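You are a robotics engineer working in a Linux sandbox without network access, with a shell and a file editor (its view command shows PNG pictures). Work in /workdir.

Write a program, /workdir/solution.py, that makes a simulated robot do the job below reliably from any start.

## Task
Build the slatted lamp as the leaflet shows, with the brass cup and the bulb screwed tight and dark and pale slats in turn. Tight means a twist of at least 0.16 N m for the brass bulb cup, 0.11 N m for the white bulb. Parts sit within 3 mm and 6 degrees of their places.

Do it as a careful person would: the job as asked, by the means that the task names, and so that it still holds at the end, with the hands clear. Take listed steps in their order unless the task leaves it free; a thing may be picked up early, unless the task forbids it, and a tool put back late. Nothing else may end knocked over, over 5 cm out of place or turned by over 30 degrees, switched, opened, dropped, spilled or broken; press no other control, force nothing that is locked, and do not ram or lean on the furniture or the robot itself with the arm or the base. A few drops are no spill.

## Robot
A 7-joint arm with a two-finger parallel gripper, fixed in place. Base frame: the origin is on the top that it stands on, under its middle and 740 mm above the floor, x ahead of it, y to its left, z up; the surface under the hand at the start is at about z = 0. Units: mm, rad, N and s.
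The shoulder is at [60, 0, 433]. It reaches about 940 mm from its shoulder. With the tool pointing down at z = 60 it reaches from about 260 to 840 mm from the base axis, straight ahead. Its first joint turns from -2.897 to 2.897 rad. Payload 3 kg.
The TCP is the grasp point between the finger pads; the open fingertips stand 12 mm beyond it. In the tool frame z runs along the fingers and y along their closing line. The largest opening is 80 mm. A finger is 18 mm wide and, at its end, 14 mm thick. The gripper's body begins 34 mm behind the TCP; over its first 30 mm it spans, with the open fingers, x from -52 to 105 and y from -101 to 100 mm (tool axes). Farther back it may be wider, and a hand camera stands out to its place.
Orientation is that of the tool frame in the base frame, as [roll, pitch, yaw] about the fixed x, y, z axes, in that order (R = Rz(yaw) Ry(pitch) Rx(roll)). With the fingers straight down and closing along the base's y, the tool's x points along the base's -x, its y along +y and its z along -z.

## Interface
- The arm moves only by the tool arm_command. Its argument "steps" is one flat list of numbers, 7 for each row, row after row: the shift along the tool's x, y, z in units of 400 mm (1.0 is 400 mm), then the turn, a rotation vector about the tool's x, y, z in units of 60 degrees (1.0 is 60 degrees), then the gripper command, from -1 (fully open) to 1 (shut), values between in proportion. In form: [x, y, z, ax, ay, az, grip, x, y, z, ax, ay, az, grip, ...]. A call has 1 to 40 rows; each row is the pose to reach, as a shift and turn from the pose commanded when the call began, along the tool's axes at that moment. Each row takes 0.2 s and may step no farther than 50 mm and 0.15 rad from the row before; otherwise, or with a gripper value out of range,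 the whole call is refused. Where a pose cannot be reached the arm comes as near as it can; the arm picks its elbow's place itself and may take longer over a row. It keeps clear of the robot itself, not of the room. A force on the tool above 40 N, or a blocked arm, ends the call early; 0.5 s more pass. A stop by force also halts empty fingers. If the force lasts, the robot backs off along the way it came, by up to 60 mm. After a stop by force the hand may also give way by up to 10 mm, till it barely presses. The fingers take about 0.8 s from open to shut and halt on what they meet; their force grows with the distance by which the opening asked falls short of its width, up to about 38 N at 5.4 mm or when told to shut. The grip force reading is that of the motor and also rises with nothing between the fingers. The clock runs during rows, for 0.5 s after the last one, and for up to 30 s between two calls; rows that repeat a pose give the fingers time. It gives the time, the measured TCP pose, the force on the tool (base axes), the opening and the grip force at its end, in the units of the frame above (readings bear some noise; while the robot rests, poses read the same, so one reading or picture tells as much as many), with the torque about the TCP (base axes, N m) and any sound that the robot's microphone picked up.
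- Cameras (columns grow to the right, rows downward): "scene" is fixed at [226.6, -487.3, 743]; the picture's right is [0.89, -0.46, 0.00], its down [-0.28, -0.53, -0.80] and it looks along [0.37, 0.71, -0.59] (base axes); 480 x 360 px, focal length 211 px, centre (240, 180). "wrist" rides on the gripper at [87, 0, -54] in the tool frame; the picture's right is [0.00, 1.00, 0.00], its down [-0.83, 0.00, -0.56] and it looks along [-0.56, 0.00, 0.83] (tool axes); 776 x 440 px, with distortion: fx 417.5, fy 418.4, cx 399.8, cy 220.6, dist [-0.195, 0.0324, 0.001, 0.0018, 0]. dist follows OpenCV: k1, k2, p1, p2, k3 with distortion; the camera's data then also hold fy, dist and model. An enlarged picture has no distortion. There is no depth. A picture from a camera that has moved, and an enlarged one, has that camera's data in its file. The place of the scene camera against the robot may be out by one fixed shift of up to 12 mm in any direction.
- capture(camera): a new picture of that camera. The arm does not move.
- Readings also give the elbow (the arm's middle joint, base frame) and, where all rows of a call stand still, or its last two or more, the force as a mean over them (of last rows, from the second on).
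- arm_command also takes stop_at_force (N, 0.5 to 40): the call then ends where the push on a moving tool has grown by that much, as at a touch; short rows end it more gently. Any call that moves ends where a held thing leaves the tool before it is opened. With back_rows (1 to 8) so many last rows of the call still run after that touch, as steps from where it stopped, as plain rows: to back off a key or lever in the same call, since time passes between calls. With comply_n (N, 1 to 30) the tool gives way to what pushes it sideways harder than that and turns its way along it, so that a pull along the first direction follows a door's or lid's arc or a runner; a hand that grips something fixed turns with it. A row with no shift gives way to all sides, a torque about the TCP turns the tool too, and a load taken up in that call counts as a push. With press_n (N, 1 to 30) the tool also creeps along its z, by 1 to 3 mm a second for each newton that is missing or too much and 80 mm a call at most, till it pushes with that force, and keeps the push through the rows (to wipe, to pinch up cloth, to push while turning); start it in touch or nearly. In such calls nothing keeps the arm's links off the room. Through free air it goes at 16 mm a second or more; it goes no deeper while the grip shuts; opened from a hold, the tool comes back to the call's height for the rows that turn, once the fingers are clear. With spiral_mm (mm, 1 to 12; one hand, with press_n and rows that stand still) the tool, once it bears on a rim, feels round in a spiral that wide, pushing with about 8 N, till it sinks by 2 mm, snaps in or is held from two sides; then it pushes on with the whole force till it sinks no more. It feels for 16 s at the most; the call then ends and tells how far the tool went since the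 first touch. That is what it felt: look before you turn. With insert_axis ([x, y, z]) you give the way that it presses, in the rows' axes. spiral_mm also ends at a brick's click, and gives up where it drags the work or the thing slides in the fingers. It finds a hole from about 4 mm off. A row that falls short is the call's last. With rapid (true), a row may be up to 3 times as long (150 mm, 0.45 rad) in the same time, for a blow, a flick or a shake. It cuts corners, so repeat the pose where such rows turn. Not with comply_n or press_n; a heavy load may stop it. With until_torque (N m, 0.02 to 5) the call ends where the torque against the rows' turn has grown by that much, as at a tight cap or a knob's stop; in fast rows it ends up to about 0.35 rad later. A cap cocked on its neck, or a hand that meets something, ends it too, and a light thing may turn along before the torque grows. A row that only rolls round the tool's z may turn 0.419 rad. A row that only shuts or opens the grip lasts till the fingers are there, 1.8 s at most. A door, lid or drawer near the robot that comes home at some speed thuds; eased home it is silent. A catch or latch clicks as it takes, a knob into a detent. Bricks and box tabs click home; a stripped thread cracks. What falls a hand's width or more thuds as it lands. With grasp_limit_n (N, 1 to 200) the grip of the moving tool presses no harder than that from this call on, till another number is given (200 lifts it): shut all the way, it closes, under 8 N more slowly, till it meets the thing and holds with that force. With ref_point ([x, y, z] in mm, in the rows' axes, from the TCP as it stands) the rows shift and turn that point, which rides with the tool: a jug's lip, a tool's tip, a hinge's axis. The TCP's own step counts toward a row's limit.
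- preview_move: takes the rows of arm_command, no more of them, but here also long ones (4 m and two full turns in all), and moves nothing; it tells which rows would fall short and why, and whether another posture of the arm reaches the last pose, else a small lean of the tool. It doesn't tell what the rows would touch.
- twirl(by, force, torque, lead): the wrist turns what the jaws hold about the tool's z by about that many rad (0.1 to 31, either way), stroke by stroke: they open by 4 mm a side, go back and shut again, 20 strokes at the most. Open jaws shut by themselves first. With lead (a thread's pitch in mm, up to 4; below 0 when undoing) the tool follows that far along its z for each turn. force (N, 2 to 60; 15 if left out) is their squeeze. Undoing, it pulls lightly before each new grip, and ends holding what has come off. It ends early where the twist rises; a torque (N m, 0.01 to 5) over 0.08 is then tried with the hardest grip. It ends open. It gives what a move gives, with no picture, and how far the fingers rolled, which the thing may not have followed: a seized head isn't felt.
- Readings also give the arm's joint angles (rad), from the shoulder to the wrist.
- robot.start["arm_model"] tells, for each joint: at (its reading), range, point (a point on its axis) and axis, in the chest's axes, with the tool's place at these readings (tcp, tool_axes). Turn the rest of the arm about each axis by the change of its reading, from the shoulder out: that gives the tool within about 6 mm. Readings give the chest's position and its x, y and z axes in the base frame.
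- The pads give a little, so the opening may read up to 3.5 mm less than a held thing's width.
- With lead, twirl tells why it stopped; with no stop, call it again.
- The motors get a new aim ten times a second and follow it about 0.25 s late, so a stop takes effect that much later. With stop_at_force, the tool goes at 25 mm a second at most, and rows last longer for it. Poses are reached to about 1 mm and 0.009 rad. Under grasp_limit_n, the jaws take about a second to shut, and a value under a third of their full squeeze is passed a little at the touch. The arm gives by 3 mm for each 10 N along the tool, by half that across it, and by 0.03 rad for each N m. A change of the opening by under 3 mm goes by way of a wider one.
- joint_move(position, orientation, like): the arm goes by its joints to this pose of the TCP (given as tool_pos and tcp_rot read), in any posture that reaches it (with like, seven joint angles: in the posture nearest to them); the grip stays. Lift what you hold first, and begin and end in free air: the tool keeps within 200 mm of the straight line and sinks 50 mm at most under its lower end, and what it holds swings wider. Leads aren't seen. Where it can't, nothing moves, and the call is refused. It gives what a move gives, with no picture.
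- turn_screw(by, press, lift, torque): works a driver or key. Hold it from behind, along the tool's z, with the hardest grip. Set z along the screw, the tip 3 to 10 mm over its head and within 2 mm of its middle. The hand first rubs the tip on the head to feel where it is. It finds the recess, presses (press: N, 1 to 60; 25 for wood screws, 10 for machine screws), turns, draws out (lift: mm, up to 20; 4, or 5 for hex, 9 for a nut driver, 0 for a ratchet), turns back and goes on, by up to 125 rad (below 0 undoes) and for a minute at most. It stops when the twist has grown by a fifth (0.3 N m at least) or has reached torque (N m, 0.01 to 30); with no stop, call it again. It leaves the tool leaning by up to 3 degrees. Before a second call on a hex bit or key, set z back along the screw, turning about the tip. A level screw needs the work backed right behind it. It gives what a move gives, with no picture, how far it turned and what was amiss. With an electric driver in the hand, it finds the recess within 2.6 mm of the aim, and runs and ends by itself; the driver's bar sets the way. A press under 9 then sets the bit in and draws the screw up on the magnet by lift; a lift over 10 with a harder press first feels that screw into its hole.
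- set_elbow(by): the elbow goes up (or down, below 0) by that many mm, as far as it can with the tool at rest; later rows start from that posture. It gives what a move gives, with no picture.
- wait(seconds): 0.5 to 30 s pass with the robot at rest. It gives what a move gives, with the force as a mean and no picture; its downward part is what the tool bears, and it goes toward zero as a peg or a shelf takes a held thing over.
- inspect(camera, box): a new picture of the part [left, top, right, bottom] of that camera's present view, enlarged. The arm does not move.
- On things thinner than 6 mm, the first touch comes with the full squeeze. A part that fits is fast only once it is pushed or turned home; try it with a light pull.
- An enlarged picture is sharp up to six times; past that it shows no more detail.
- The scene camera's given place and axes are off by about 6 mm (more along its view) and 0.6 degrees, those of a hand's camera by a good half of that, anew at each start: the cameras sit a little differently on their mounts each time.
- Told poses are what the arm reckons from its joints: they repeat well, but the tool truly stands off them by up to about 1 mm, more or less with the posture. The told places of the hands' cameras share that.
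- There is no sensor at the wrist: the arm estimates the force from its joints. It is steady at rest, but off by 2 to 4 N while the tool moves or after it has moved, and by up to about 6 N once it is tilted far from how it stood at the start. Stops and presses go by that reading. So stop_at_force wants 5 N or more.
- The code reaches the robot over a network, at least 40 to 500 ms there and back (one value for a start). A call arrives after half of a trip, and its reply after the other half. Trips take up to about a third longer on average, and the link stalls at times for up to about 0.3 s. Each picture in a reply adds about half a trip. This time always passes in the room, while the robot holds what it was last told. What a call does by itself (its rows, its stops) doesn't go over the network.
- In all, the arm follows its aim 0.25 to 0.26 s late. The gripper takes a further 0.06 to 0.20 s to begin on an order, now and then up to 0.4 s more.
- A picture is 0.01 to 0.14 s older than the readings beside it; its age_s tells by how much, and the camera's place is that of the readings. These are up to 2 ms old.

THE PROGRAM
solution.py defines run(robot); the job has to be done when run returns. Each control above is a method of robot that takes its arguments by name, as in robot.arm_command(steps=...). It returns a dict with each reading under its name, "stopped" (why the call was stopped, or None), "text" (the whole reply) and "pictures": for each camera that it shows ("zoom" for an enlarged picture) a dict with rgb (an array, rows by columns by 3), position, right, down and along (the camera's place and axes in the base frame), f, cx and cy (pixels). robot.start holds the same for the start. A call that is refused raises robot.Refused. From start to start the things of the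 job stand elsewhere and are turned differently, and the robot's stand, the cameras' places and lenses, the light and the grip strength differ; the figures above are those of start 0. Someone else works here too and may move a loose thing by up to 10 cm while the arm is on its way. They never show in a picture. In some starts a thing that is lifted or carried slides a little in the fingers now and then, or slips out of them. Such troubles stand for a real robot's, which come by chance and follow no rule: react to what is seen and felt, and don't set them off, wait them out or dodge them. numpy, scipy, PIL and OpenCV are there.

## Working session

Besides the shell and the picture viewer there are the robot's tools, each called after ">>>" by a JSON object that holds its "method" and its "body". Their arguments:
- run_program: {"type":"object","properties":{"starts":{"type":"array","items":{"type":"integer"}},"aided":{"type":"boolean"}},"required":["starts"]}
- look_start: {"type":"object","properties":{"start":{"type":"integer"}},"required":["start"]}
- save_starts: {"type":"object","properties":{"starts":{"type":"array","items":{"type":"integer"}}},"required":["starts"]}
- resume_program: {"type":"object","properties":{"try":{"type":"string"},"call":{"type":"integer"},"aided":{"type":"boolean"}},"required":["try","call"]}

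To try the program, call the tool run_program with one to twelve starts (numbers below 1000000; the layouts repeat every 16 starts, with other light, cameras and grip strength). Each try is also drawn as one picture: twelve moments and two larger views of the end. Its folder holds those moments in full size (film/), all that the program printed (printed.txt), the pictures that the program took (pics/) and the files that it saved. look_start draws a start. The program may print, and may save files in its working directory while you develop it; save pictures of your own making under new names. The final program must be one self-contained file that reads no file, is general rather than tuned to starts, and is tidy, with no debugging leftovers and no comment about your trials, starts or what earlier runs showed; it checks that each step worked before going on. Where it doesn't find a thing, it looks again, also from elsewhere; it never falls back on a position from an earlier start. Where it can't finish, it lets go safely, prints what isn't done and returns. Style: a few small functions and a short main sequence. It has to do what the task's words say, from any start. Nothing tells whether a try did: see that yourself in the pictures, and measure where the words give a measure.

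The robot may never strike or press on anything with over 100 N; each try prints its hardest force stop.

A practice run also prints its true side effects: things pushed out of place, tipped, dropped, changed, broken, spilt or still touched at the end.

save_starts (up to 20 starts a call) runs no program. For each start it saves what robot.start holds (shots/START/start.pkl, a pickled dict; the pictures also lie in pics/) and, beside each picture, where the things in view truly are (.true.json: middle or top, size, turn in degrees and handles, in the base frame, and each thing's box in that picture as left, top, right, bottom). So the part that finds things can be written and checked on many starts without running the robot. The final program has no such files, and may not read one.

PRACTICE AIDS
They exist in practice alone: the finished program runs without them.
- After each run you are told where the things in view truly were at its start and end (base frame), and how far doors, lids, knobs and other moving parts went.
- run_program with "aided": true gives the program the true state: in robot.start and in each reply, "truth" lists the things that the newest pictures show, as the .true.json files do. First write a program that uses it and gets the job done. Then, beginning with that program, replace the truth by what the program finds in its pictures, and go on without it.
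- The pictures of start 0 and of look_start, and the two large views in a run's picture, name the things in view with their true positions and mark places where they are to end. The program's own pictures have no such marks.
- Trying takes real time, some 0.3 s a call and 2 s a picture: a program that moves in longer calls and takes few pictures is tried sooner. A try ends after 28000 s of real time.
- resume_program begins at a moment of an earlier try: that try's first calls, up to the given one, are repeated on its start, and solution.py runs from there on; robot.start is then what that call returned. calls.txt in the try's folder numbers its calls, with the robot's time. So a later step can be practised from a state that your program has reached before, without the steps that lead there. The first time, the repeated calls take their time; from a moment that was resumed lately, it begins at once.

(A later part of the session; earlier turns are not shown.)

```bash
cd /workdir && ls && wc -l src/*.py
```

```text
dev
pics
runs
shots
solution.py
src
src_old
start0
  283 src/a_model.py
  336 src/b_vision.py
  165 src/c_arm.py
  300 src/d_bench.py
  413 src/e_job.py
 1497 total
```

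```bash
cd /workdir && cat src/a_model.py src/c_arm.py
```

```text
"""Builds the slatted lamp: beads and hub on the rod, cup and bulb screwed tight, slats in turn.

Lengths are in mm, angles in rad, poses are 4 x 4 matrices in the base frame.
"""
from copy import copy
from itertools import permutations

import cv2
import numpy as np
from numpy.linalg import inv, norm
from scipy.linalg import block_diag
from scipy.ndimage import gaussian_filter, gaussian_filter1d, maximum_filter
from scipy.spatial import ConvexHull
from scipy.spatial.transform import Rotation

# ---------------------------------------------------------------- geometry

UP = np.array([0., 0, 1])
DOWN = np.diag([-1., 1, -1, 1])


def shift(x=0, y=0, z=0):
    """Translations; the arguments may be arrays."""
    offset = np.stack(np.broadcast_arrays(x, y, z), -1)
    pose = np.tile(np.eye(4), offset.shape[:-1] + (1, 1))
    pose[..., :3, 3] = offset
    return pose


def turn(x=0, y=0, z=0):
    """Rotations by a rotation vector; the arguments may be arrays."""
    vector = np.stack(np.broadcast_arrays(x, y, z), -1).astype(float)
    pose = np.tile(np.eye(4), vector.shape[:-1] + (1, 1))
    pose[..., :3, :3] = Rotation.from_rotvec(vector.reshape(-1, 3)).as_matrix().reshape(vector.shape + (3,))
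    return pose


def rotvec(pose):
    return Rotation.from_matrix(pose[..., :3, :3]).as_rotvec()


def apply(pose, points):
    return points @ np.swapaxes(pose[..., :3, :3], -1, -2) + pose[..., None, :3, 3]


def tilt(tool):
    """The angle between the fingers and straight down."""
    return np.arccos(np.clip(-tool[..., 2, 2], -1, 1))


def levelled(pose):
    """The pose turned about its y till its z is as near to straight up as it gets."""
    return pose @ turn(y=np.arctan2(pose[..., 2, 0], pose[..., 2, 2]))


def grid(*axes):
    return [values.ravel() for values in np.meshgrid(*axes)]


# ---------------------------------------------------------------- the parts and the bench

# Things as stacks of convex pieces. A level of a piece is (height, radius) or (height, half length, half width).
PROFILES = {
    'foot': [[(0, 66), (5, 70), (20, 70), (28, 62)], [(28, 35.5), (30.5, 35.5), (34, 33)],
             [(34, 4.8), (185.5, 4.8), (187.6, 3.8)]],
    'cone': [[(0, 26), (1.7, 28), (9.5, 28), (26.3, 16.5), (27, 15)]],
    'ball': [[(0, 12), (6, 20), (15, 24.5), (25, 24.5), (34, 20), (40, 12)]],
    'disc': [[(0, 21.7), (3, 25), (13, 25), (16, 21.7)]],
    'spool': [[(0, 18), (2, 20), (10, 20), (16, 13)], [(16, 13), (22, 20), (30, 20), (32, 18)]],
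    'hub': [[(0, 60), (12, 60)], [(12, 16), (23, 16), (24, 15)]],
    'cup': [[(0, 11.7), (3.2, 15), (47, 15)]],
    'bulb': [[(0, 3.1), (4.9, 6.6), (23.5, 7.2)], [(24.2, 10.7), (36.7, 13.1)],
             [(36.7, 13.1), (45.9, 20), (56.9, 22.6), (67.9, 20.1), (77.3, 11.7), (80, .1)]],
    'slat': [[(0, 8.7, 2), (2, 10, 3), (12, 10, 3)], [(12, 15, 4), (104, 15, 4), (112, 11, 4), (115, 4, 4)]],
    'rack': [[(0, 125, 60), (17, 125, 60)]],
    'block': [[(0, 25, 25), (27, 25, 25)]],
    'leaflet': [[(0, 220, 1), (300, 220, 1)]],
    'finger': [[(-40, 12, 15), (13, 11, 8)]],
    'plate': [[(60, 172.5, 170), (100, 172.5, 170)]],
    'trunk': [[(100, 100, 75), (480, 70, 65)]],
}
BORES = {'cone': 5.9, 'ball': 5.9, 'disc': 5.9, 'spool': 5.9, 'hub': 5.9, 'cup': 7.2}
TENON = 12   # how deep a slat goes into its slot
HUB_SLOTS = turn(z=np.arange(8) * np.pi / 4) @ shift(48) @ turn(z=np.pi / 2)
RACK_SLOTS = shift(np.tile([-90, -30, 30, 90], 2), np.repeat([-35, 35], 4), 5)
MAT = np.array([(-865, -495), (405, 325)])   # two corners of the bench's mat, in the rack's frame
ORDER = ['oak foot', 'walnut cone', 'maple ball', 'red disc', 'cherry spool', 'birch hub', 'brass cup', 'white bulb',
         *['walnut slat'] * 4, *['maple slat'] * 4]
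# The height of each part's lower end in the finished lamp.
SEATS = {'foot': 0, 'cone': 34, 'ball': 61, 'disc': 101, 'spool': 117, 'hub': 149, 'cup': 173, 'bulb': 197, 'slat': 149}
# Where each part can be held: its width there, and the heights over its lower end, the best first.
HOLDS = {'foot': (10, 158), 'cone': (56, 12), 'ball': (49, 20, 29), 'disc': (50, 12, 18), 'spool': (40, 18, 34),
         'hub': (32, 24), 'cup': (30, 34, 44, 53), 'bulb': (44, 59), 'slat': (8, 102)}
THREADS = {'cup': (5, 1.5, .16), 'bulb': (8, 2.8, .11)}   # length, pitch, and the least twist that is tight (N m)


def section(z, x, y=None):
    """The corners of a level, anticlockwise."""
    if y is not None:
        return np.array([(x, y, z), (-x, y, z), (-x, -y, z), (x, -y, z)], float)
    angle = np.arange(48) * np.pi / 24
    return np.column_stack([x * np.cos(angle), x * np.sin(angle), np.full(48, z)])


def edges(sections):
    """The outer edges of a stack of sections in short bits: rows of middle, direction and the two faces' normals."""
    around, along = np.roll(sections, -1, 1) - sections, sections[1:] - sections[:-1]
    faces = np.cross(around[:-1] + around[1:], along)
    faces /= norm(faces, axis=2, keepdims=True)
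    rows = np.vstack([np.stack([sections[1:-1], around[1:-1], faces[:-1], faces[1:]], 2),
                      np.stack([sections[:-1], along, faces, np.roll(faces, 1, 1)], 2)]).reshape(-1, 4, 3)
    bits = []
    for start, vector, *normals in rows[np.sum(np.cross(rows[:, 2], rows[:, 3]) * rows[:, 1], 1) < -1e-6]:
        count = int(norm(vector) / 5) + 1
        bits += [(start + vector * (i + .5) / count, vector / count, *normals) for i in range(count)]
    return np.array(bits)


def contours(bits, eyes):
    """Which bits of edge are outlines, and which are creases, for eyes given in the same frame."""
    middles, _, first, second = bits.transpose(1, 0, 2)
    one, other = (eyes @ normal.T > np.sum(normal * middles, 1) for normal in (first, second))
    return one ^ other, one & other & (np.sum(first * second, 1) < .5)


class Part:
    """A thing on the bench: its shape, and its pose as last seen."""

    def __init__(self, name, pose=None):
        self.name, self.pose, self.seat = name, pose, None   # seat: its pose on the foot, once it is mounted
        self.mounted = self.done = self.lost = False
        self.colour, self.kind = name.split()
        kind = self.kind
        self.pieces = [np.vstack([section(*level) for level in piece]) for piece in PROFILES[kind]]
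        self.planes = [np.unique(ConvexHull(piece).equations.round(4), axis=0) for piece in self.pieces]
        self.points = np.vstack(self.pieces)
        self.height = self.points[:, 2].max()
        self.round = len(PROFILES[kind][0][0]) == 2
        self.middle = UP * {'foot': 20, 'hub': 8, 'bulb': 52}.get(kind, self.height / 2)
        self.width, *self.holds = HOLDS.get(kind, (0,))
        levels = list(dict.fromkeys(sum(PROFILES[kind], [])))
        bore = (BORES.get(kind, .01),) * (len(levels[0]) - 1)
        levels = [(0, *bore), *levels, (self.height, *bore)]
        if kind in BORES:
            levels = [(3, *bore), *levels, (self.height - 3, *bore)]
        self.edges = edges(np.array([section(*level) for level in levels]))
        if kind in ('hub', 'rack'):
            slots = HUB_SLOTS if kind == 'hub' else RACK_SLOTS
            rim = np.array([section(TENON, 12, 5), section(TENON, 10.3, 3.3), section(TENON - 3, 10.3, 3.3)])
            self.edges = np.vstack([self.edges, *(edges(apply(slot, rim)) for slot in slots)])
        self.skin = self.edges[np.linspace(0, len(self.edges) - 1, 150).astype(int), 0]

    @property
    def centre(self):
        return apply(self.pose, self.middle)[0]

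    def hides(self, points, eye, margin):
        """Whether the part, grown by the margin, stands between each point and the eye."""
        local, hidden = apply(inv(self.pose), np.vstack([points, eye])), np.zeros(len(points), bool)
        for planes in self.planes:
            outside = local @ planes[:, :3].T + planes[:, 3] - margin
            near, far = outside[:-1], outside[-1]
            cut = near / (near - far + 1e-9)
            enters = np.where(near > 0, np.where(far > 0, 2, cut), 0).max(1)
            hidden |= enters < np.where(far > 0, cut, 1).min(1)
        return hidden

    def solids(self):
        boxes = [(piece.min(0), piece.max(0)) for piece in self.pieces]
        if not self.round:
            return [(self.pose, low, high, 0) for low, high in boxes]
        return [(self.pose, low * UP, high * UP, high[0]) for low, high in boxes]


STAND = [Part('black plate', shift(-32.5, 40)), Part('white trunk', shift(40))]   # as it blocks the camera's sight
# A solid is (frame, low corner, high corner, radius by which it is widened in the frame's x and y).
ROBOT_SOLIDS = [
    (shift(), (-205, -130, 60), (140, 210, 100), 0),      # the stand's plate
    (shift(-175, 172), (0, 0, 0), (0, 0, 1500), 35),      # its post
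    (shift(), (0, 0, 100), (60, 0, 230), 80),             # the arm's foot
    (shift(60), (0, 0, 100), (0, 0, 480), 70),            # its first link
]


def distance(points, solids):
    """From each point to the nearest solid; zero inside."""
    nearest = np.full(points.shape[:-1], 1e3)
    for frame, low, high, radius in solids:
        local = (points - frame[:3, 3]) @ frame[:3, :3]
        out = np.maximum(np.maximum(low - local, local - high), 0)
        side = np.maximum(np.hypot(out[..., 0], out[..., 1]) - radius, 0)
        nearest = np.minimum(nearest, np.hypot(side, out[..., 2]))
    return nearest


# ---------------------------------------------------------------- the arm and the hand

def spheres(low, high, radius):
    """Rows of (x, y, z, radius) that fill a box."""
    axes = [np.linspace(a + radius, b - radius, int(np.ceil((b - a - 2 * radius) / (1.3 * radius))) + 1)
            for a, b in zip(low, high)]
    return np.stack(np.meshgrid(*axes, [radius]), -1).reshape(-1, 4)


HAND = np.vstack([
    spheres((-23, -103, -116), (23, 103, -35), 12),       # body
    spheres((-54, -22, -87), (-31, 22, -47), 8),          # connector
    spheres((74, -17, -89), (113, 17, -51), 12),          # camera
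    spheres((25, -8, -108), (85, 8, -78), 8),             # its stalk
    spheres((-46, -94, -162), (46, 106, -105), 26),       # flange
    spheres((-52, -52, -295), (52, 52, -140), 50),        # last link
])
WRIST = section(-207, 110)[::6]   # where the forearm may end when it is nearly in line with the hand


def fingers(opening):
    finger = np.vstack([spheres((-10, 0, -11), (10, 14, 12), 5), spheres((-10, 8, -24), (10, 21, -9), 6.5),
                        spheres((-11, 13, -38), (11, 26, -19), 6.5)])
    finger[:, 1] += opening / 2
    return np.vstack([finger, finger * [1, -1, 1, 1]])


def to_polar(tool):
    """A tool pose as azimuth, reach, height, lean (two angles) and roll, all as seen from the shoulder."""
    x, y, z = tool[:3, 3] - [60, 0, 0]
    azimuth = np.arctan2(y, x)
    frame = turn(z=-azimuth) @ tool @ DOWN
    lean = np.cross(UP, frame[:3, 2]) / np.sinc(tilt(tool) / np.pi)
    roll = rotvec(turn(*-lean) @ frame)[2]
    return np.array([azimuth, np.hypot(x, y), z, lean[0], lean[1], (roll + 2.35) % (2 * np.pi) - 2.35])


def from_polar(azimuth, reach, z, side=0, inward=0, roll=0):
    return shift(60) @ turn(z=azimuth) @ shift(reach, 0, z) @ turn(side, inward) @ turn(z=roll) @ DOWN


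def route(waypoints, step=42):
    """Poses at most one row apart that swing round the shoulder through the waypoints."""
    polar = [to_polar(pose) for pose in waypoints]
    poses = []
    for a, b in zip(polar, polar[1:]):
        fine = from_polar(*np.linspace(a, b, 21).T)
        moves = inv(fine[:-1]) @ fine[1:]
        rows = 20 * max(norm(moves[:, :3, 3], axis=1).max() / step, norm(rotvec(moves), axis=1).max() / (step / 330))
        poses += list(from_polar(*np.linspace(a, b, int(rows) + 2)[1:].T))
    return np.array(poses)


class Chain:
    """The arm's kinematics, from the model that the robot gives."""

    def __init__(self, start):
        model, chest = start['arm_model'], np.array(start['chest position'])
        self.rest, self.axes = np.array(model['at']), np.array(model['axis'])
        self.low, self.high = np.array(model['range']).T
        self.points = model['point'] + chest
        self.tool = shift(*model['tcp'] + chest)
        self.tool[:3, :3] = np.transpose(model['tool_axes'])

    def forward(self, angles):
        frame, points, axes = np.tile(np.eye(4), (len(angles), 1, 1)), [], []
        for point, axis, change in zip(self.points, self.axes, (angles - self.rest).T):
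            points.append(frame[:, :3, :3] @ point + frame[:, :3, 3])
            axes.append(frame[:, :3, :3] @ axis)
            frame = frame @ shift(*point) @ turn(*np.outer(axis, change)) @ shift(*-point)
        return frame @ self.tool, np.stack(points, 1), np.stack(axes, 1)

    def solve(self, tools):
        """Joint angles with the elbow up, the joints' places, and whether each pose is reached."""
        angles = np.array([(p[0], .3, 0, 2.1, 0, .7, -p[5]) for p in map(to_polar, tools)])
        # The elbow joint may pass its limit a little: there the robot swings its elbow aside instead.
        low, high = self.low + [.1, .1, .1, .42, .1, .06, .1], self.high + [-.1, -.1, -.1, .075, -.1, -.1, -.1]
        for step in range(40):
            angles = np.clip(angles, low, high)
            now, points, axes = self.forward(angles)
            error = np.hstack([(tools - now)[:, :3, 3] / 300, rotvec(tools @ inv(now))])[..., None]
            jacobian = np.dstack([np.cross(axes, now[:, None, :3, 3] - points) / 300, axes]).transpose(0, 2, 1)
            inverse = jacobian.transpose(0, 2, 1) @ inv(jacobian @ jacobian.transpose(0, 2, 1) + 1e-3 * np.eye(6))
            upright = (angles * [0, 0, -.2, 0, 0, 0, 0])[..., None] * (step < 30)
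            change = (inverse @ (error - jacobian @ upright) + upright)[..., 0]
            angles = angles + change / np.maximum(1, np.abs(change).max(1, keepdims=True) / .4)
        return angles, points, norm(error[..., 0], axis=1) < .003



# ---------------------------------------------------------------- moving

class Mishap(Exception):
    """A step did not work out."""


class Missing(Exception):
    """A thing can't be found."""


def astray(part, text='is not where it was'):
    """Marks part as one to be looked for, and gives the mishap to raise."""
    part.lost = True
    return Mishap(f'the {part.name} {text}')


def climb(tool, height):
    """Waypoints straight up from tool to that height, leaning where the arm is folded or stretched too far."""
    azimuth, reach, z, side, inward, roll = to_polar(tool)
    if height < z + 25:
        return [tool]
    if reach < 335:
        inward = max(inward, min((335 - reach) / 250, .7))
    if reach > 765:
        inward = min(inward, (765 - reach) / 210)
    return [from_polar(azimuth, reach, level, side, inward, roll) for level in (z + 25, height)]


class Arm:
    """Moves the hand among known solids."""

    def __init__(self, robot):
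        self.robot, self.reply, self.chain = robot, robot.start, Chain(robot.start)
        self.opening = robot.start['width']   # as asked for; zero while gripping
        self.held = self.least_width = None   # the part in the hand, and the opening under which it is gone
        self.hold = self.first_hold = None    # its pose in the tool frame: as last seen, and as taken

    @property
    def tool(self):
        pose = shift(*self.reply['tool_pos'])
        pose[:3, :3] = Rotation.from_euler('xyz', self.reply['tcp_rot']).as_matrix()
        return pose

    def rows(self, poses):
        moves = inv(self.tool) @ poses
        grip = np.full(len(moves), np.clip(1 - self.opening / 40, -1, 1))
        return np.column_stack([moves[:, :3, 3] / 400, rotvec(moves) / (np.pi / 3), grip]).ravel().tolist()

    def command(self, poses, **options):
        self.reply = self.robot.arm_command(steps=self.rows(poses), **options)
        if self.held:
            self.held.pose = self.tool @ self.hold
            if self.reply['width'] < self.least_width:
                part, self.held = self.held, None
                part.pose = shift(*part.centre[:2])
                raise astray(part, 'has left the fingers')

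    def move(self, *waypoints, step=42, **options):
        """Goes through the waypoints; tells whether it got to the last one without a stop."""
        poses = route([self.tool, *waypoints], step)
        for start in range(0, len(poses), 20):
            self.command(poses[start:start + 20], **options)
            if self.reply['stopped'] or 'out of reach' in self.reply['text']:
                return False
        return True

    def sink(self, depth):
        """Goes straight down, gently, and stops at a touch."""
        self.move(shift(z=-depth) @ self.tool, step=3.5, stop_at_force=10)

    def feel(self):
        """Presses down lightly, and feels round for the hole."""
        self.command(np.array([self.tool] * 3), press_n=8, spiral_mm=3, insert_axis=(-self.tool[2, :3]).tolist())

    def grip(self, opening):
        self.opening = opening
        self.command(self.tool[None])
        return self.reply['width']

    def reaches(self, waypoints):
        steps = self.rows(route([self.tool, *waypoints], step=130)[:40])
        return 'short' not in self.robot.preview_move(steps=steps)['text']

    def costs(self, tools, opening, solids, spared=(), load=None):
        """How awkward each tool pose is; infinite where it is out of reach or touches something.

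        The fingers and the load's points (in the tool frame) may touch the spared solids and the table,
        and the fingers whatever lies right under them.
        """
        angles, joints, reached = self.chain.solve(tools)
        forearm = joints[:, 4, None] + np.linspace(0, .6, 4)[:, None] * (joints[:, 3] - joints[:, 4])[:, None]
        body, tips = apply(tools, HAND[:, :3]), fingers(opening)
        gaps = [distance(forearm, solids) - 72, body[..., 2] - HAND[:, 3],
                distance(body, [*solids, *spared]) - HAND[:, 3],
                distance(apply(tools, tips[:, :3]) + 3 * UP, solids) - tips[:, 3]]
        if load is not None:
            gaps += [distance(apply(tools, load), solids), apply(tools, load)[..., 2]]
        gap = np.hstack(gaps).min(1)
        strain = 30 * np.maximum(angles[:, 3] - 2.9, 0) + 8 * np.maximum(.8 - angles[:, 3], 0)
        strain += np.interp(np.abs(angles[:, 6] + .6), (1.5, 2.55, 3), (0, 1, 8)) + np.abs(angles[:, 4])
        strain += (angles[:, 5] < .2) * np.maximum(72 - distance(apply(tools, WRIST), solids).min(1), 0) / 6
        return np.where(reached & (gap > 2), strain + (np.maximum(25 - gap, 0) / 8) ** 2, np.inf)

    def way(self, goal, solids, lowest=0):
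        """Waypoints up, across at no less than the lowest height, and down to goal; None if all are blocked."""
        start, ways = self.tool, []
        azimuth, *_, roll = (to_polar(start) + to_polar(goal)) / 2
        eased = from_polar(*to_polar(start)[:3], roll=np.clip(to_polar(start)[5], -1.8, 3.3))
        for rise in (0, 50, 110, 180, 280):
            height = max(start[2, 3], goal[2, 3], lowest) + rise
            up, down = climb(start, height), climb(goal, height)[::-1]
            ways.append([*up, *down, goal])
            ways.append([up[0], climb(eased, height)[-1], from_polar(azimuth, 420, height, roll=roll), *down, goal])
        routes = [route([start, *way], step=25) for way in ways]
        load = apply(self.hold, self.held.skin) if self.held else None
        costs = self.costs(np.concatenate(routes), self.reply['width'], solids, load=load) + .3
        totals = [part[1:].sum() for part in np.split(costs, np.cumsum([len(poses) for poses in routes])[:-1])]
        return ways[np.argmin(totals)] if np.isfinite(min(totals)) else None

    def travel(self, goal, solids, lowest=0, then=()):
        """Goes to goal through free air, if there is a way and the poses after it are in reach too."""
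        self.raise_elbow()
        way = self.way(goal, solids, lowest)
        if way is None or not self.reaches([*way, *then]):
            return False
        if not self.move(*way):
            raise Mishap('the arm was stopped on its way')
        return True

    def raise_elbow(self):
        angles, joints, reached = self.chain.solve(self.tool[None])
        sag = joints[0, 3, 2] - self.reply['elbow'][2]
        if reached[0] and angles[0, 3] < 2.95 and sag > 15:
            self.reply = self.robot.set_elbow(by=float(sag))

    def repose(self, goal):
        """Goes to goal by the joints, ending with the elbow up; tells whether there was a way."""
        try:
            self.reply = self.robot.joint_move(
                position=goal[:3, 3].tolist(), like=self.chain.solve(goal[None])[0][0].tolist(),
                orientation=Rotation.from_matrix(goal[:3, :3]).as_euler('xyz').tolist())
        except self.robot.Refused:
            return False
        return True

    def ready_pose(self):
        return from_polar(np.clip(to_polar(self.tool)[0], -1, 1), 360, 450)

    def get_ready(self):
        """Goes high over the bench. A forearm caught behind the post comes back between post and shoulder."""
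        (azimuth, reach, z, _, _, roll), ready = to_polar(self.tool), self.ready_pose()
        self.move(from_polar(azimuth, reach, max(z, 330), roll=roll))
        if not self.repose(ready) and azimuth > 1.5:
            self.move(from_polar(azimuth, 500, 400, roll=roll), from_polar(3.1, 500, 450, roll=roll))
            self.reply = self.robot.set_elbow(by=200)
            self.move(from_polar(3.1, 130, 680), from_polar(1, 130, 680))
            self.repose(ready)

    def unwind(self, solids):
        """Turns the shoulder back if it has flipped over, as it may when the hand works close to the stand."""
        if abs(self.reply['joint angles'][2]) > 1.5 and self.travel(self.ready_pose(), solids, 420):
            ok = self.repose(self.ready_pose())  # DEV:self.repose(self.ready_pose())
            print('unwind', ok, self.reply['joint angles'])  # DEV
```

```bash
cd /workdir && cat src/e_job.py
```

```text
# ---------------------------------------------------------------- the job

LEANS = np.radians(np.arange(-64, 65, 8))
SKEWS = np.radians(np.arange(-75, 91, 15))
ROUND = turn(z=np.arange(24) * np.pi / 12)
HOVER = 45    # how far from a grasp the hand comes in
CLEAR = 14    # how far over a rim a part is lined up
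NUDGES = [(0, 0), (0, 0), (2, 0), (-2, 0), (0, 1.5), (0, -1.5), (4, 0), (-4, 0), (0, 0)]   # in the levelled tool's axes


def lean_costs(tools):
    """The cost of leaning each tool as it does; infinite if it leans too far, ahead or sideways."""
    return np.where((tilt(tools) < 1.15) & (np.abs(tools[..., 2, 1]) < .4), 3 * tilt(tools), np.inf)


def grasps(part, rough=False):
    """Tool poses that hold part, the poses to come from, the widths held and the costs.

    Rough ones are only good for moving a fallen part: they are anywhere along it, and askew.
    """
    sides = ROUND if part.round else ROUND[::6]
    slopes = np.abs((part.pose @ sides)[:, 2, 1])
    sides = sides[slopes < max(.1 if part.round else .3, slopes.min() + .01)]
    holds = np.linspace(8, part.height - 8, int(part.height / 15)) if rough else part.holds
    side, lean, hold, skew = grid(range(len(sides)), LEANS[::1 + rough], holds, SKEWS if rough and len(sides) < 9 else 0)
    frames = levelled(part.pose @ shift(z=hold) @ sides[side])
    outline = part.edges[:, 0]
    floors = {h: apply(part.pose, outline[np.abs(outline[:, 2] - h) < 12.5])[:, 2].min() + 2 for h in holds}
    rise = np.maximum([floors[h] for h in hold] + 12 * np.cos(lean) + 9 * np.abs(np.sin(lean)) - frames[:, 2, 3], 0)
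    tools = frames @ shift(z=rise) @ turn(z=skew) @ turn(y=lean) @ DOWN
    hovers = shift(z=HOVER) @ tools if part.kind in ('slat', 'foot') else tools @ shift(z=-HOVER)
    if rough:
        x, y, z = np.moveaxis(apply(inv(tools) @ part.pose, part.skin), -1, 0)
        widths = 10 * np.ceil(np.max(np.abs(y) * (np.abs(x) < 14) * (z < 16), 1) / 5)
        costs = 4 * np.abs(lean) + 8 * np.abs(skew) + np.abs(hold - part.middle[2]) / 15
        return tools, hovers, widths, np.where((widths > 0) & (widths <= 70), costs, np.inf)
    across = (np.abs(sides[side, 0, 1]) > .5) & (not part.round)
    return tools, hovers, np.where(across, 30, part.width), 8 * np.abs(lean) + 3 * across + np.abs(hold - holds[0]) / 5


class Job(Bench):
    """The steps of the work."""

    # ---- where a part can be held, and where it can go

    def reach_costs(self, tools, hovers, openings, touched, absent=()):
        """The cost of each short move from a hover to a tool pose, where the fingers may touch those parts."""
        spared = [solid for part in touched for solid in part.solids()]
        costs = np.zeros(len(tools))
        for opening in set(openings):
            some = openings == opening
            both = self.arm.costs(np.concatenate([tools[some], hovers[some]]), opening, self.solids(*touched, *absent), spared)
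            costs[some] = both.reshape(2, -1).mean(0)
        return costs

    def headroom(self, goals):
        """How far over each goal a part is brought first: over the lamp's top if the goal is on the lamp."""
        return np.where(goals[:, 2, 3] > 25, self.lamp_top() + 2 * CLEAR - goals[:, 2, 3], HOVER)

    def place_costs(self, part, goals, holds, widths):
        """For each hold (row) and goal (column), the cost of putting part there."""
        tools = goals @ inv(holds)[:, None]
        hovers, costs = shift(z=self.headroom(goals)) @ tools, lean_costs(tools)
        some = np.isfinite(costs)
        core = [other for other in self.lamp() if other.round and part is not self.foot]
        costs[some] += self.reach_costs(tools[some], hovers[some], (widths + 8)[some.nonzero()[0]],
                                        core, [part, *self.riders(part)])
        return costs

    def options(self, part, goals, rough=False):
        """The grasps (cost, tool, hover, width) with which part can be put at one of the goals, best first."""
        tools, hovers, widths, costs = grasps(part, rough)
        holds = inv(tools) @ part.pose
        costs = costs + lean_costs(goals @ inv(holds)[:, None]).min(1, initial=np.inf)
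        some = np.isfinite(costs)
        costs[some] += self.reach_costs(tools[some], hovers[some], widths[some] + 10, [part])
        best = np.argsort(costs)[:min(16, np.isfinite(costs).sum())]
        costs = costs[best] + self.place_costs(part, goals, holds[best], widths[best]).min(1, initial=np.inf)
        return [(cost, tools[i], hovers[i], widths[i]) for cost, i in sorted(zip(costs, best)) if np.isfinite(cost)]

    def handiness(self, part, goals):
        return min((option[0] for option in self.options(part, goals)), default=np.inf)

    def base(self, part):
        """What part goes onto."""
        return {'slat': self.hub, 'bulb': self.cup}.get(part.kind, self.foot)

    def seats(self, part):
        """The poses at which part is let go on the lamp."""
        base = self.base(part)
        if part.kind == 'slat':
            return self.vacant(base.pose @ HUB_SLOTS[int(part.colour == 'maple')::2])
        height = max(SEATS[part.kind] + THREADS.get(part.kind, [0])[0], 160 - part.holds[0])
        return shift(*base.pose[:2, 3], height) @ ROUND

    def vacant(self, slots):
        """Both ways round for each slot that has no slat in it or lying over it."""
        solids = [solid for slat in self.slats if slat is not self.arm.held for solid in slat.solids()]
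        slots = slots[distance(apply(slots, shift(*grid([-12, 0, 12], 0, [18, 40, 100]))[:, :3, 3]), solids).min(1) > 3]
        return np.concatenate([slots, slots @ turn(z=np.pi)])

    def clearings(self, part):
        """Free places on the mat, as poses; the roomy ones near to part come first."""
        spots = (self.rack.pose @ shift(*grid(np.arange(*MAT[:, 0], 20), np.arange(*MAT[:, 1], 20))))[:, :3, 3]
        solids = self.solids(part, *self.riders(part))
        room = np.minimum(distance(spots + 10 * UP, solids), distance(spots + 80 * UP, ROBOT_SOLIDS) - 80)
        costs = np.maximum(170 - room, 0) + norm(spots - part.centre, axis=1) / 4
        fine = (room > 90) & self.on_mat(spots, 100) & (np.abs(norm(spots - [60, 0, 0], axis=1) - 520) < 160)
        return shift(*spots[fine][np.argsort(costs[fine])].T)

    def ranked(self, part, places, goals):
        """Of sets of poses for part, those from which it can go on to the goals: the handiest ones, and the others."""
        pose, costs = part.pose, np.zeros(len(places))
        for index, place in enumerate(places):
            part.pose = place[0]
            costs[index] = self.handiness(part, goals)
        part.pose, best = pose, costs < costs.min(initial=np.inf) + 5
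        return places[best].reshape(-1, 4, 4), places[np.isfinite(costs) & ~best].reshape(-1, 4, 4)

    def standing_places(self, part):
        """Where part can be put down upright, on its way to the lamp."""
        slots = self.vacant(self.rack.pose @ RACK_SLOTS).reshape(2, -1, 4, 4).swapaxes(0, 1)
        return self.ranked(part, self.clearings(part)[:40:8, None] @ ROUND if part.round else slots, self.seats(part))

    def open_places(self, part, attitudes):
        """Sets of poses with part on the open mat in those attitudes, a set for each of some spots and headings."""
        attitudes = shift(z=-apply(attitudes, part.points)[..., 2].min(1)) @ attitudes
        centred = shift(*-apply(attitudes, part.middle[None])[:, 0, :2].T) @ attitudes
        return (self.clearings(part)[:36:12, None] @ ROUND[::3]).reshape(-1, 1, 4, 4) @ centred

    def lying_places(self, part):
        """Where part can be laid down, to be stood up next. A slat held on edge is let go leaning, to fall flat."""
        rolls = ROUND[::6] if part.round else turn(z=np.radians([90, 270, 20, 200]))
        goals = np.concatenate([self.seats(part), *(places[::4 if part.round else 1] for places in self.standing_places(part))])
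        return self.ranked(part, self.open_places(part, turn(y=np.pi / 2) @ rolls), goals)

    def lamp_fits(self, site):
        """Whether the hand has room all round a lamp at site, and can get at every slat beside it."""
        around = np.concatenate([site @ shift(z=z) @ ROUND[::3] @ DOWN for z in (210, 260, 400)])
        fine = np.isfinite(self.arm.costs(around, 50, self.solids(*self.lamp()))).reshape(3, -1)
        if fine.sum(1).min() < 7 or not 335 < norm(site[:2, 3] - [60, 0]) < 720:
            return False
        solids = [(site, (0, 0, 0), (0, 0, 280), 62), *self.solids(*self.parts)]
        for slat in self.slats:
            tools, hovers, _, costs = grasps(slat)
            costs = self.arm.costs(np.concatenate([tools[costs < 6], hovers[costs < 6]]), 40, solids)
            if not np.isfinite(costs.reshape(2, -1).sum(0)).any():
                return False
        return True

    # ---- picking and placing

    def grasp(self, part, goals, rough=False):
        """Grips part in a way that suits one of the goals; returns the pose it came from, or None if there is no way."""
        arm = self.arm
        for _, tool, hover, width in self.options(part, goals, rough):
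            arm.grip(width + 10)
            if arm.travel(hover, self.solids(), lowest=hover[2, 3] + 40, then=[tool, hover, *climb(hover, 240)]):
                break
        else:
            return None
        hold = inv(tool) @ part.pose
        self.look_at(part)
        tool, hover = part.pose @ inv(hold), part.pose @ inv(hold) @ inv(tool) @ hover
        arm.move(hover)
        if not arm.move(tool, stop_at_force=10):
            arm.move(hover)
            raise astray(part, 'or something else met the fingers too early')
        if not (5 if rough else width - 4) < arm.grip(0) < width + 2:
            print('   width', arm.reply['width'], width)  # DEV
            arm.grip(width + 10)
            arm.move(hover)
            raise astray(part, 'is not between the fingers')
        error = inv(arm.tool) @ tool
        arm.hold = arm.first_hold = shift(error[0, 3], 0, error[2, 3]) @ turn(y=rotvec(error)[1]) @ hold
        arm.held, arm.least_width = part, 4 if rough else arm.reply['width'] - 4.5
        return hover

    def pick(self, part, goals, rough=False):
        hover = self.grasp(part, goals, rough)
        if hover is not None:
            self.arm.move(shift(z=8) @ self.arm.tool, hover)
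        return hover is not None

    def bring(self, goals):
        """Carries the held part to over the handiest goal, and returns that goal."""
        arm = self.arm
        costs = self.place_costs(arm.held, goals, arm.hold[None], np.array([arm.reply['width']]))[0]
        tools = goals @ inv(arm.hold)
        hovers = shift(z=self.headroom(goals)) @ tools
        for index in np.flatnonzero(np.isfinite(costs)):
            costs[index] += .4 * abs(to_polar(tools[index])[5] - to_polar(arm.tool)[5])
        for index in np.argsort(costs)[:min(6, np.isfinite(costs).sum())]:
            if arm.travel(hovers[index], self.solids(), hovers[index, 2, 3], [tools[index]]):
                return goals[index]
        raise Mishap(f'there is no way to bring the {arm.held.name} to its place')

    def align(self, goal):
        """Moves the held part to goal, and trims the error that the first move leaves."""
        arm = self.arm
        for _ in range(3):
            arm.move(goal @ inv(arm.hold))
            if norm((arm.held.pose - goal)[:2, 3]) < .5:
                break

    def lower(self, goal, depth):
        """Lowers the held part to goal, that deep in a hole. If it lands on the rim, it tries a little to the side."""
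        arm, part, rims = self.arm, self.arm.held, [depth]
        for nudge in NUDGES:
            self.align(shift(*levelled(arm.tool)[:2, :2] @ nudge, depth + CLEAR) @ goal)
            arm.sink((part.pose - goal)[2, 3] + (2 if part.round else 20))
            for _ in range(3):
                if part is self.hub and (part.pose - goal)[2, 3] > 6:   # its tight bore catches on the rod's thread
                    arm.feel()
                    print('feel', (part.pose - goal)[:3, 3])  # DEV
            height = (part.pose - goal)[2, 3]
            print('   lower' if len(rims) == 1 else 'nudge', nudge, round(height, 1), arm.reply['wrist_force'])  # DEV
            if height < np.median(rims) - depth / 2:
                return
            rims.append(height)
            arm.move(shift(z=CLEAR) @ arm.tool)
            self.look_in_hand(self.view())
        raise Mishap(f'the {part.name} does not go in')

    def release(self):
        """Lets go and lifts the hand off."""
        arm = self.arm
        arm.held = None
        arm.grip(arm.reply['width'] + 9)
        arm.move(shift(z=HOVER) @ arm.tool)

    def stand(self, places):
        """Stands the held part at one of the places."""
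        part, place = self.arm.held, self.bring(places)
        self.look_in_hand(self.view())
        self.lower(place, TENON)
        self.release()
        part.pose = place

    def lay(self, places):
        """Lowers the held part at one of the places till it touches, and leaves it to be looked for."""
        arm, part = self.arm, self.arm.held
        arm.move(self.bring(places) @ inv(arm.hold), stop_at_force=8)
        self.release()
        part.lost = True

    def unload(self):
        """Frees the hand: stands its part somewhere, or else lays it down as it is."""
        part = self.arm.held
        try:
            self.stand(np.concatenate(self.standing_places(part)))
        except Mishap:
            if self.arm.held:
                self.lay(np.concatenate(self.open_places(part, part.pose[None])))

    # ---- the steps

    def make_room(self):
        """Moves the foot if the lamp can't be built where it stands: low and in one go, as it is heavy for the grip."""
        arm, foot = self.arm, self.foot
        for site in [] if self.lamp_fits(foot.pose) else self.clearings(foot)[:600:3]:
            path = np.linspace(foot.pose, site, int(norm((site - foot.pose)[:2, 3]) / 25) + 2)
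            if distance(path[:, :3, 3] + 10 * UP, self.solids(*self.lamp())).min() > 73 and self.lamp_fits(site):
                if self.grasp(foot, site[None]) is not None:
                    tools = path @ inv(arm.hold)
                    arm.move(*shift(z=np.linspace(10, 20, len(path))) @ tools, tools[-1])
                    self.release()
                    self.set_lamp()
                return

    def stand_up(self, part):
        """Moves part to a handier place, upright; tells whether there was a way."""
        for places in self.standing_places(part):
            if self.pick(part, places):
                self.stand(places)
                return True
        return False

    def haul(self, part):
        """Lays part down in the open, held in whatever way the hand can get at it; tells whether there was one."""
        if self.options(part, self.open_places(part, part.pose[None])[:8, 0], rough=True):
            for places in self.lying_places(part):
                if self.pick(part, places, rough=True):
                    self.lay(places)
                    return True
        return False

    def clear_way(self, part):
        """Moves the standing slat that is nearest to part to a slot farther off; tells whether there was one."""
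        slots = self.vacant(self.rack.pose @ RACK_SLOTS)
        gaps = norm(slots[:, :2, 3] - part.centre[:2], axis=1)
        for gap, index in sorted((norm((slat.centre - part.centre)[:2]), i) for i, slat in enumerate(self.slats)):
            slat, places = self.slats[index], slots[gaps > max(gap + 15, gaps.max(initial=0) - 30)]
            if slat is not part and not slat.mounted and gap < 150 and self.pick(slat, places):
                self.stand(places)
                return True
        return False

    def fetch(self, parts):
        """Takes the handiest of the parts so that it can go on the lamp, or else makes one of them handier."""
        costs = [self.handiness(part, self.seats(part)) for part in parts]
        if any(self.pick(parts[i], self.seats(parts[i])) for i in np.argsort(costs) if np.isfinite(costs[i])):
            return
        if not any(remedy(part) for remedy in (self.stand_up, self.haul, self.clear_way) for part in parts):
            raise astray(parts[0], 'is out of reach')

    def insert(self):
        """Puts the held part on the lamp and lets go."""
        arm, part = self.arm, self.arm.held
        goal = self.bring(self.seats(part))
        depth = self.lamp_top() - goal[2, 3] if part.round else TENON
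        try:
            for look in range(5):
                view = self.view()
                moved = self.look_at_lamp(view, self.base(part), *(slat for slat in self.slats if slat.mounted))
                self.look_in_hand(view)
                goal = min(self.seats(part), key=lambda seat: norm(seat - goal))
                if look and moved < 1:
                    break
                arm.move(shift(z=depth + CLEAR) @ goal @ inv(arm.hold))
            self.lower(goal, depth)
        except Mishap:
            if arm.held:   # what slips out right over its seat may well fall home, and is looked for there first
                raise
        part.lost, part.pose = False, shift(z=SEATS[part.kind] - goal[2, 3]) @ goal
        self.mount(part)
        self.release()

    def screw(self, part, length, pitch, torque):
        """Turns part home, well past the least twist; with less to spare if the whole lamp turns along on the mat."""
        arm, height = self.arm, min(max(self.height_on_lamp(part), 0), length)
        grip = from_polar(*to_polar(part.pose @ DOWN)[:2], SEATS[part.kind] + height + part.holds[0], roll=.6)
        arm.grip(part.width + 10)
        if not (arm.travel(shift(z=HOVER) @ grip, self.solids()) and arm.move(grip, stop_at_force=10)):
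            raise Mishap(f'the fingers did not get to the {part.name}')
        for angle, factor in ((18, 1.5), (4, 1.5), (2, 1.3), (2, 1.15)):
            arm.reply = self.robot.twirl(by=angle, force=20, torque=factor * torque, lead=pitch)
            arm.opening = arm.reply['width']
            print('   twirl', arm.reply['stopped'], arm.reply.get('fingers rolled'), arm.reply.get('heard'), arm.reply['tool_pos'])  # DEV
            if 'twist' in (arm.reply['stopped'] or ''):
                arm.move(shift(z=HOVER) @ arm.tool)
                return
        raise Mishap(f'the {part.name} does not come tight')

    def secure(self, part):
        """Screws part tight if it has a thread, and makes sure that it sits in its place."""
        if part.kind in THREADS:
            self.screw(part, *THREADS[part.kind])
        height = self.height_on_lamp(part)
        if height > 3:
            if part.kind == 'slat':   # it is taken out and put in afresh
                part.mounted, part.pose = False, shift(z=height) @ part.pose
            raise Mishap(f'the {part.name} stands too high')
        part.done = True

    def step(self):
        """Does the next thing that the lamp needs."""
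        todo = [part for part in self.parts if not part.done]
        lost, fresh = [part for part in self.parts if part.lost], [part for part in todo if part.mounted]
        if lost:
            self.find(lost[0])
        elif self.arm.held:
            self.insert()
        elif fresh:
            self.secure(fresh[0])
        else:
            self.arm.unwind(self.solids())
            if not self.hub.mounted:
                self.make_room()
            self.fetch([part for part in todo if part.name == todo[0].name])

    def build(self):
        """Works through the leaflet's steps; gives up after twenty moves in a row that complete no step."""
        arm, idle, upset = self.arm, 0, False
        while not all(part.done for part in self.parts) and idle < 20:
            count = sum(part.done for part in self.parts)
            try:
                if upset:
                    arm.move(*climb(arm.tool, min(arm.tool[2, 3] + 60, 330)))
                    if arm.held and not self.foot.lost:
                        self.unload()
                self.step()
                upset = False
            except (Mishap, self.robot.Refused) as mishap:
                print(mishap)
                upset = True
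            idle = 0 if sum(part.done for part in self.parts) > count else idle + 1

    def leave(self):
        """Sets down what is still in the hand, and takes the hand away."""
        arm = self.arm
        try:
            if arm.held:
                self.unload()
        except Mishap:
            arm.held = None
            arm.sink(arm.tool[2, 3])
            self.release()
        arm.move(*climb(arm.tool, 380))


def run(robot):
    job = Job(robot)
    try:
        job.survey()
        job.build()
    except (Mishap, Missing, robot.Refused) as trouble:
        print(trouble)
    job.leave()
    missing = [part.name for part in job.parts if not part.done]
    print('Not in place: ' + ', '.join(missing) if missing else 'The lamp is built.')
```

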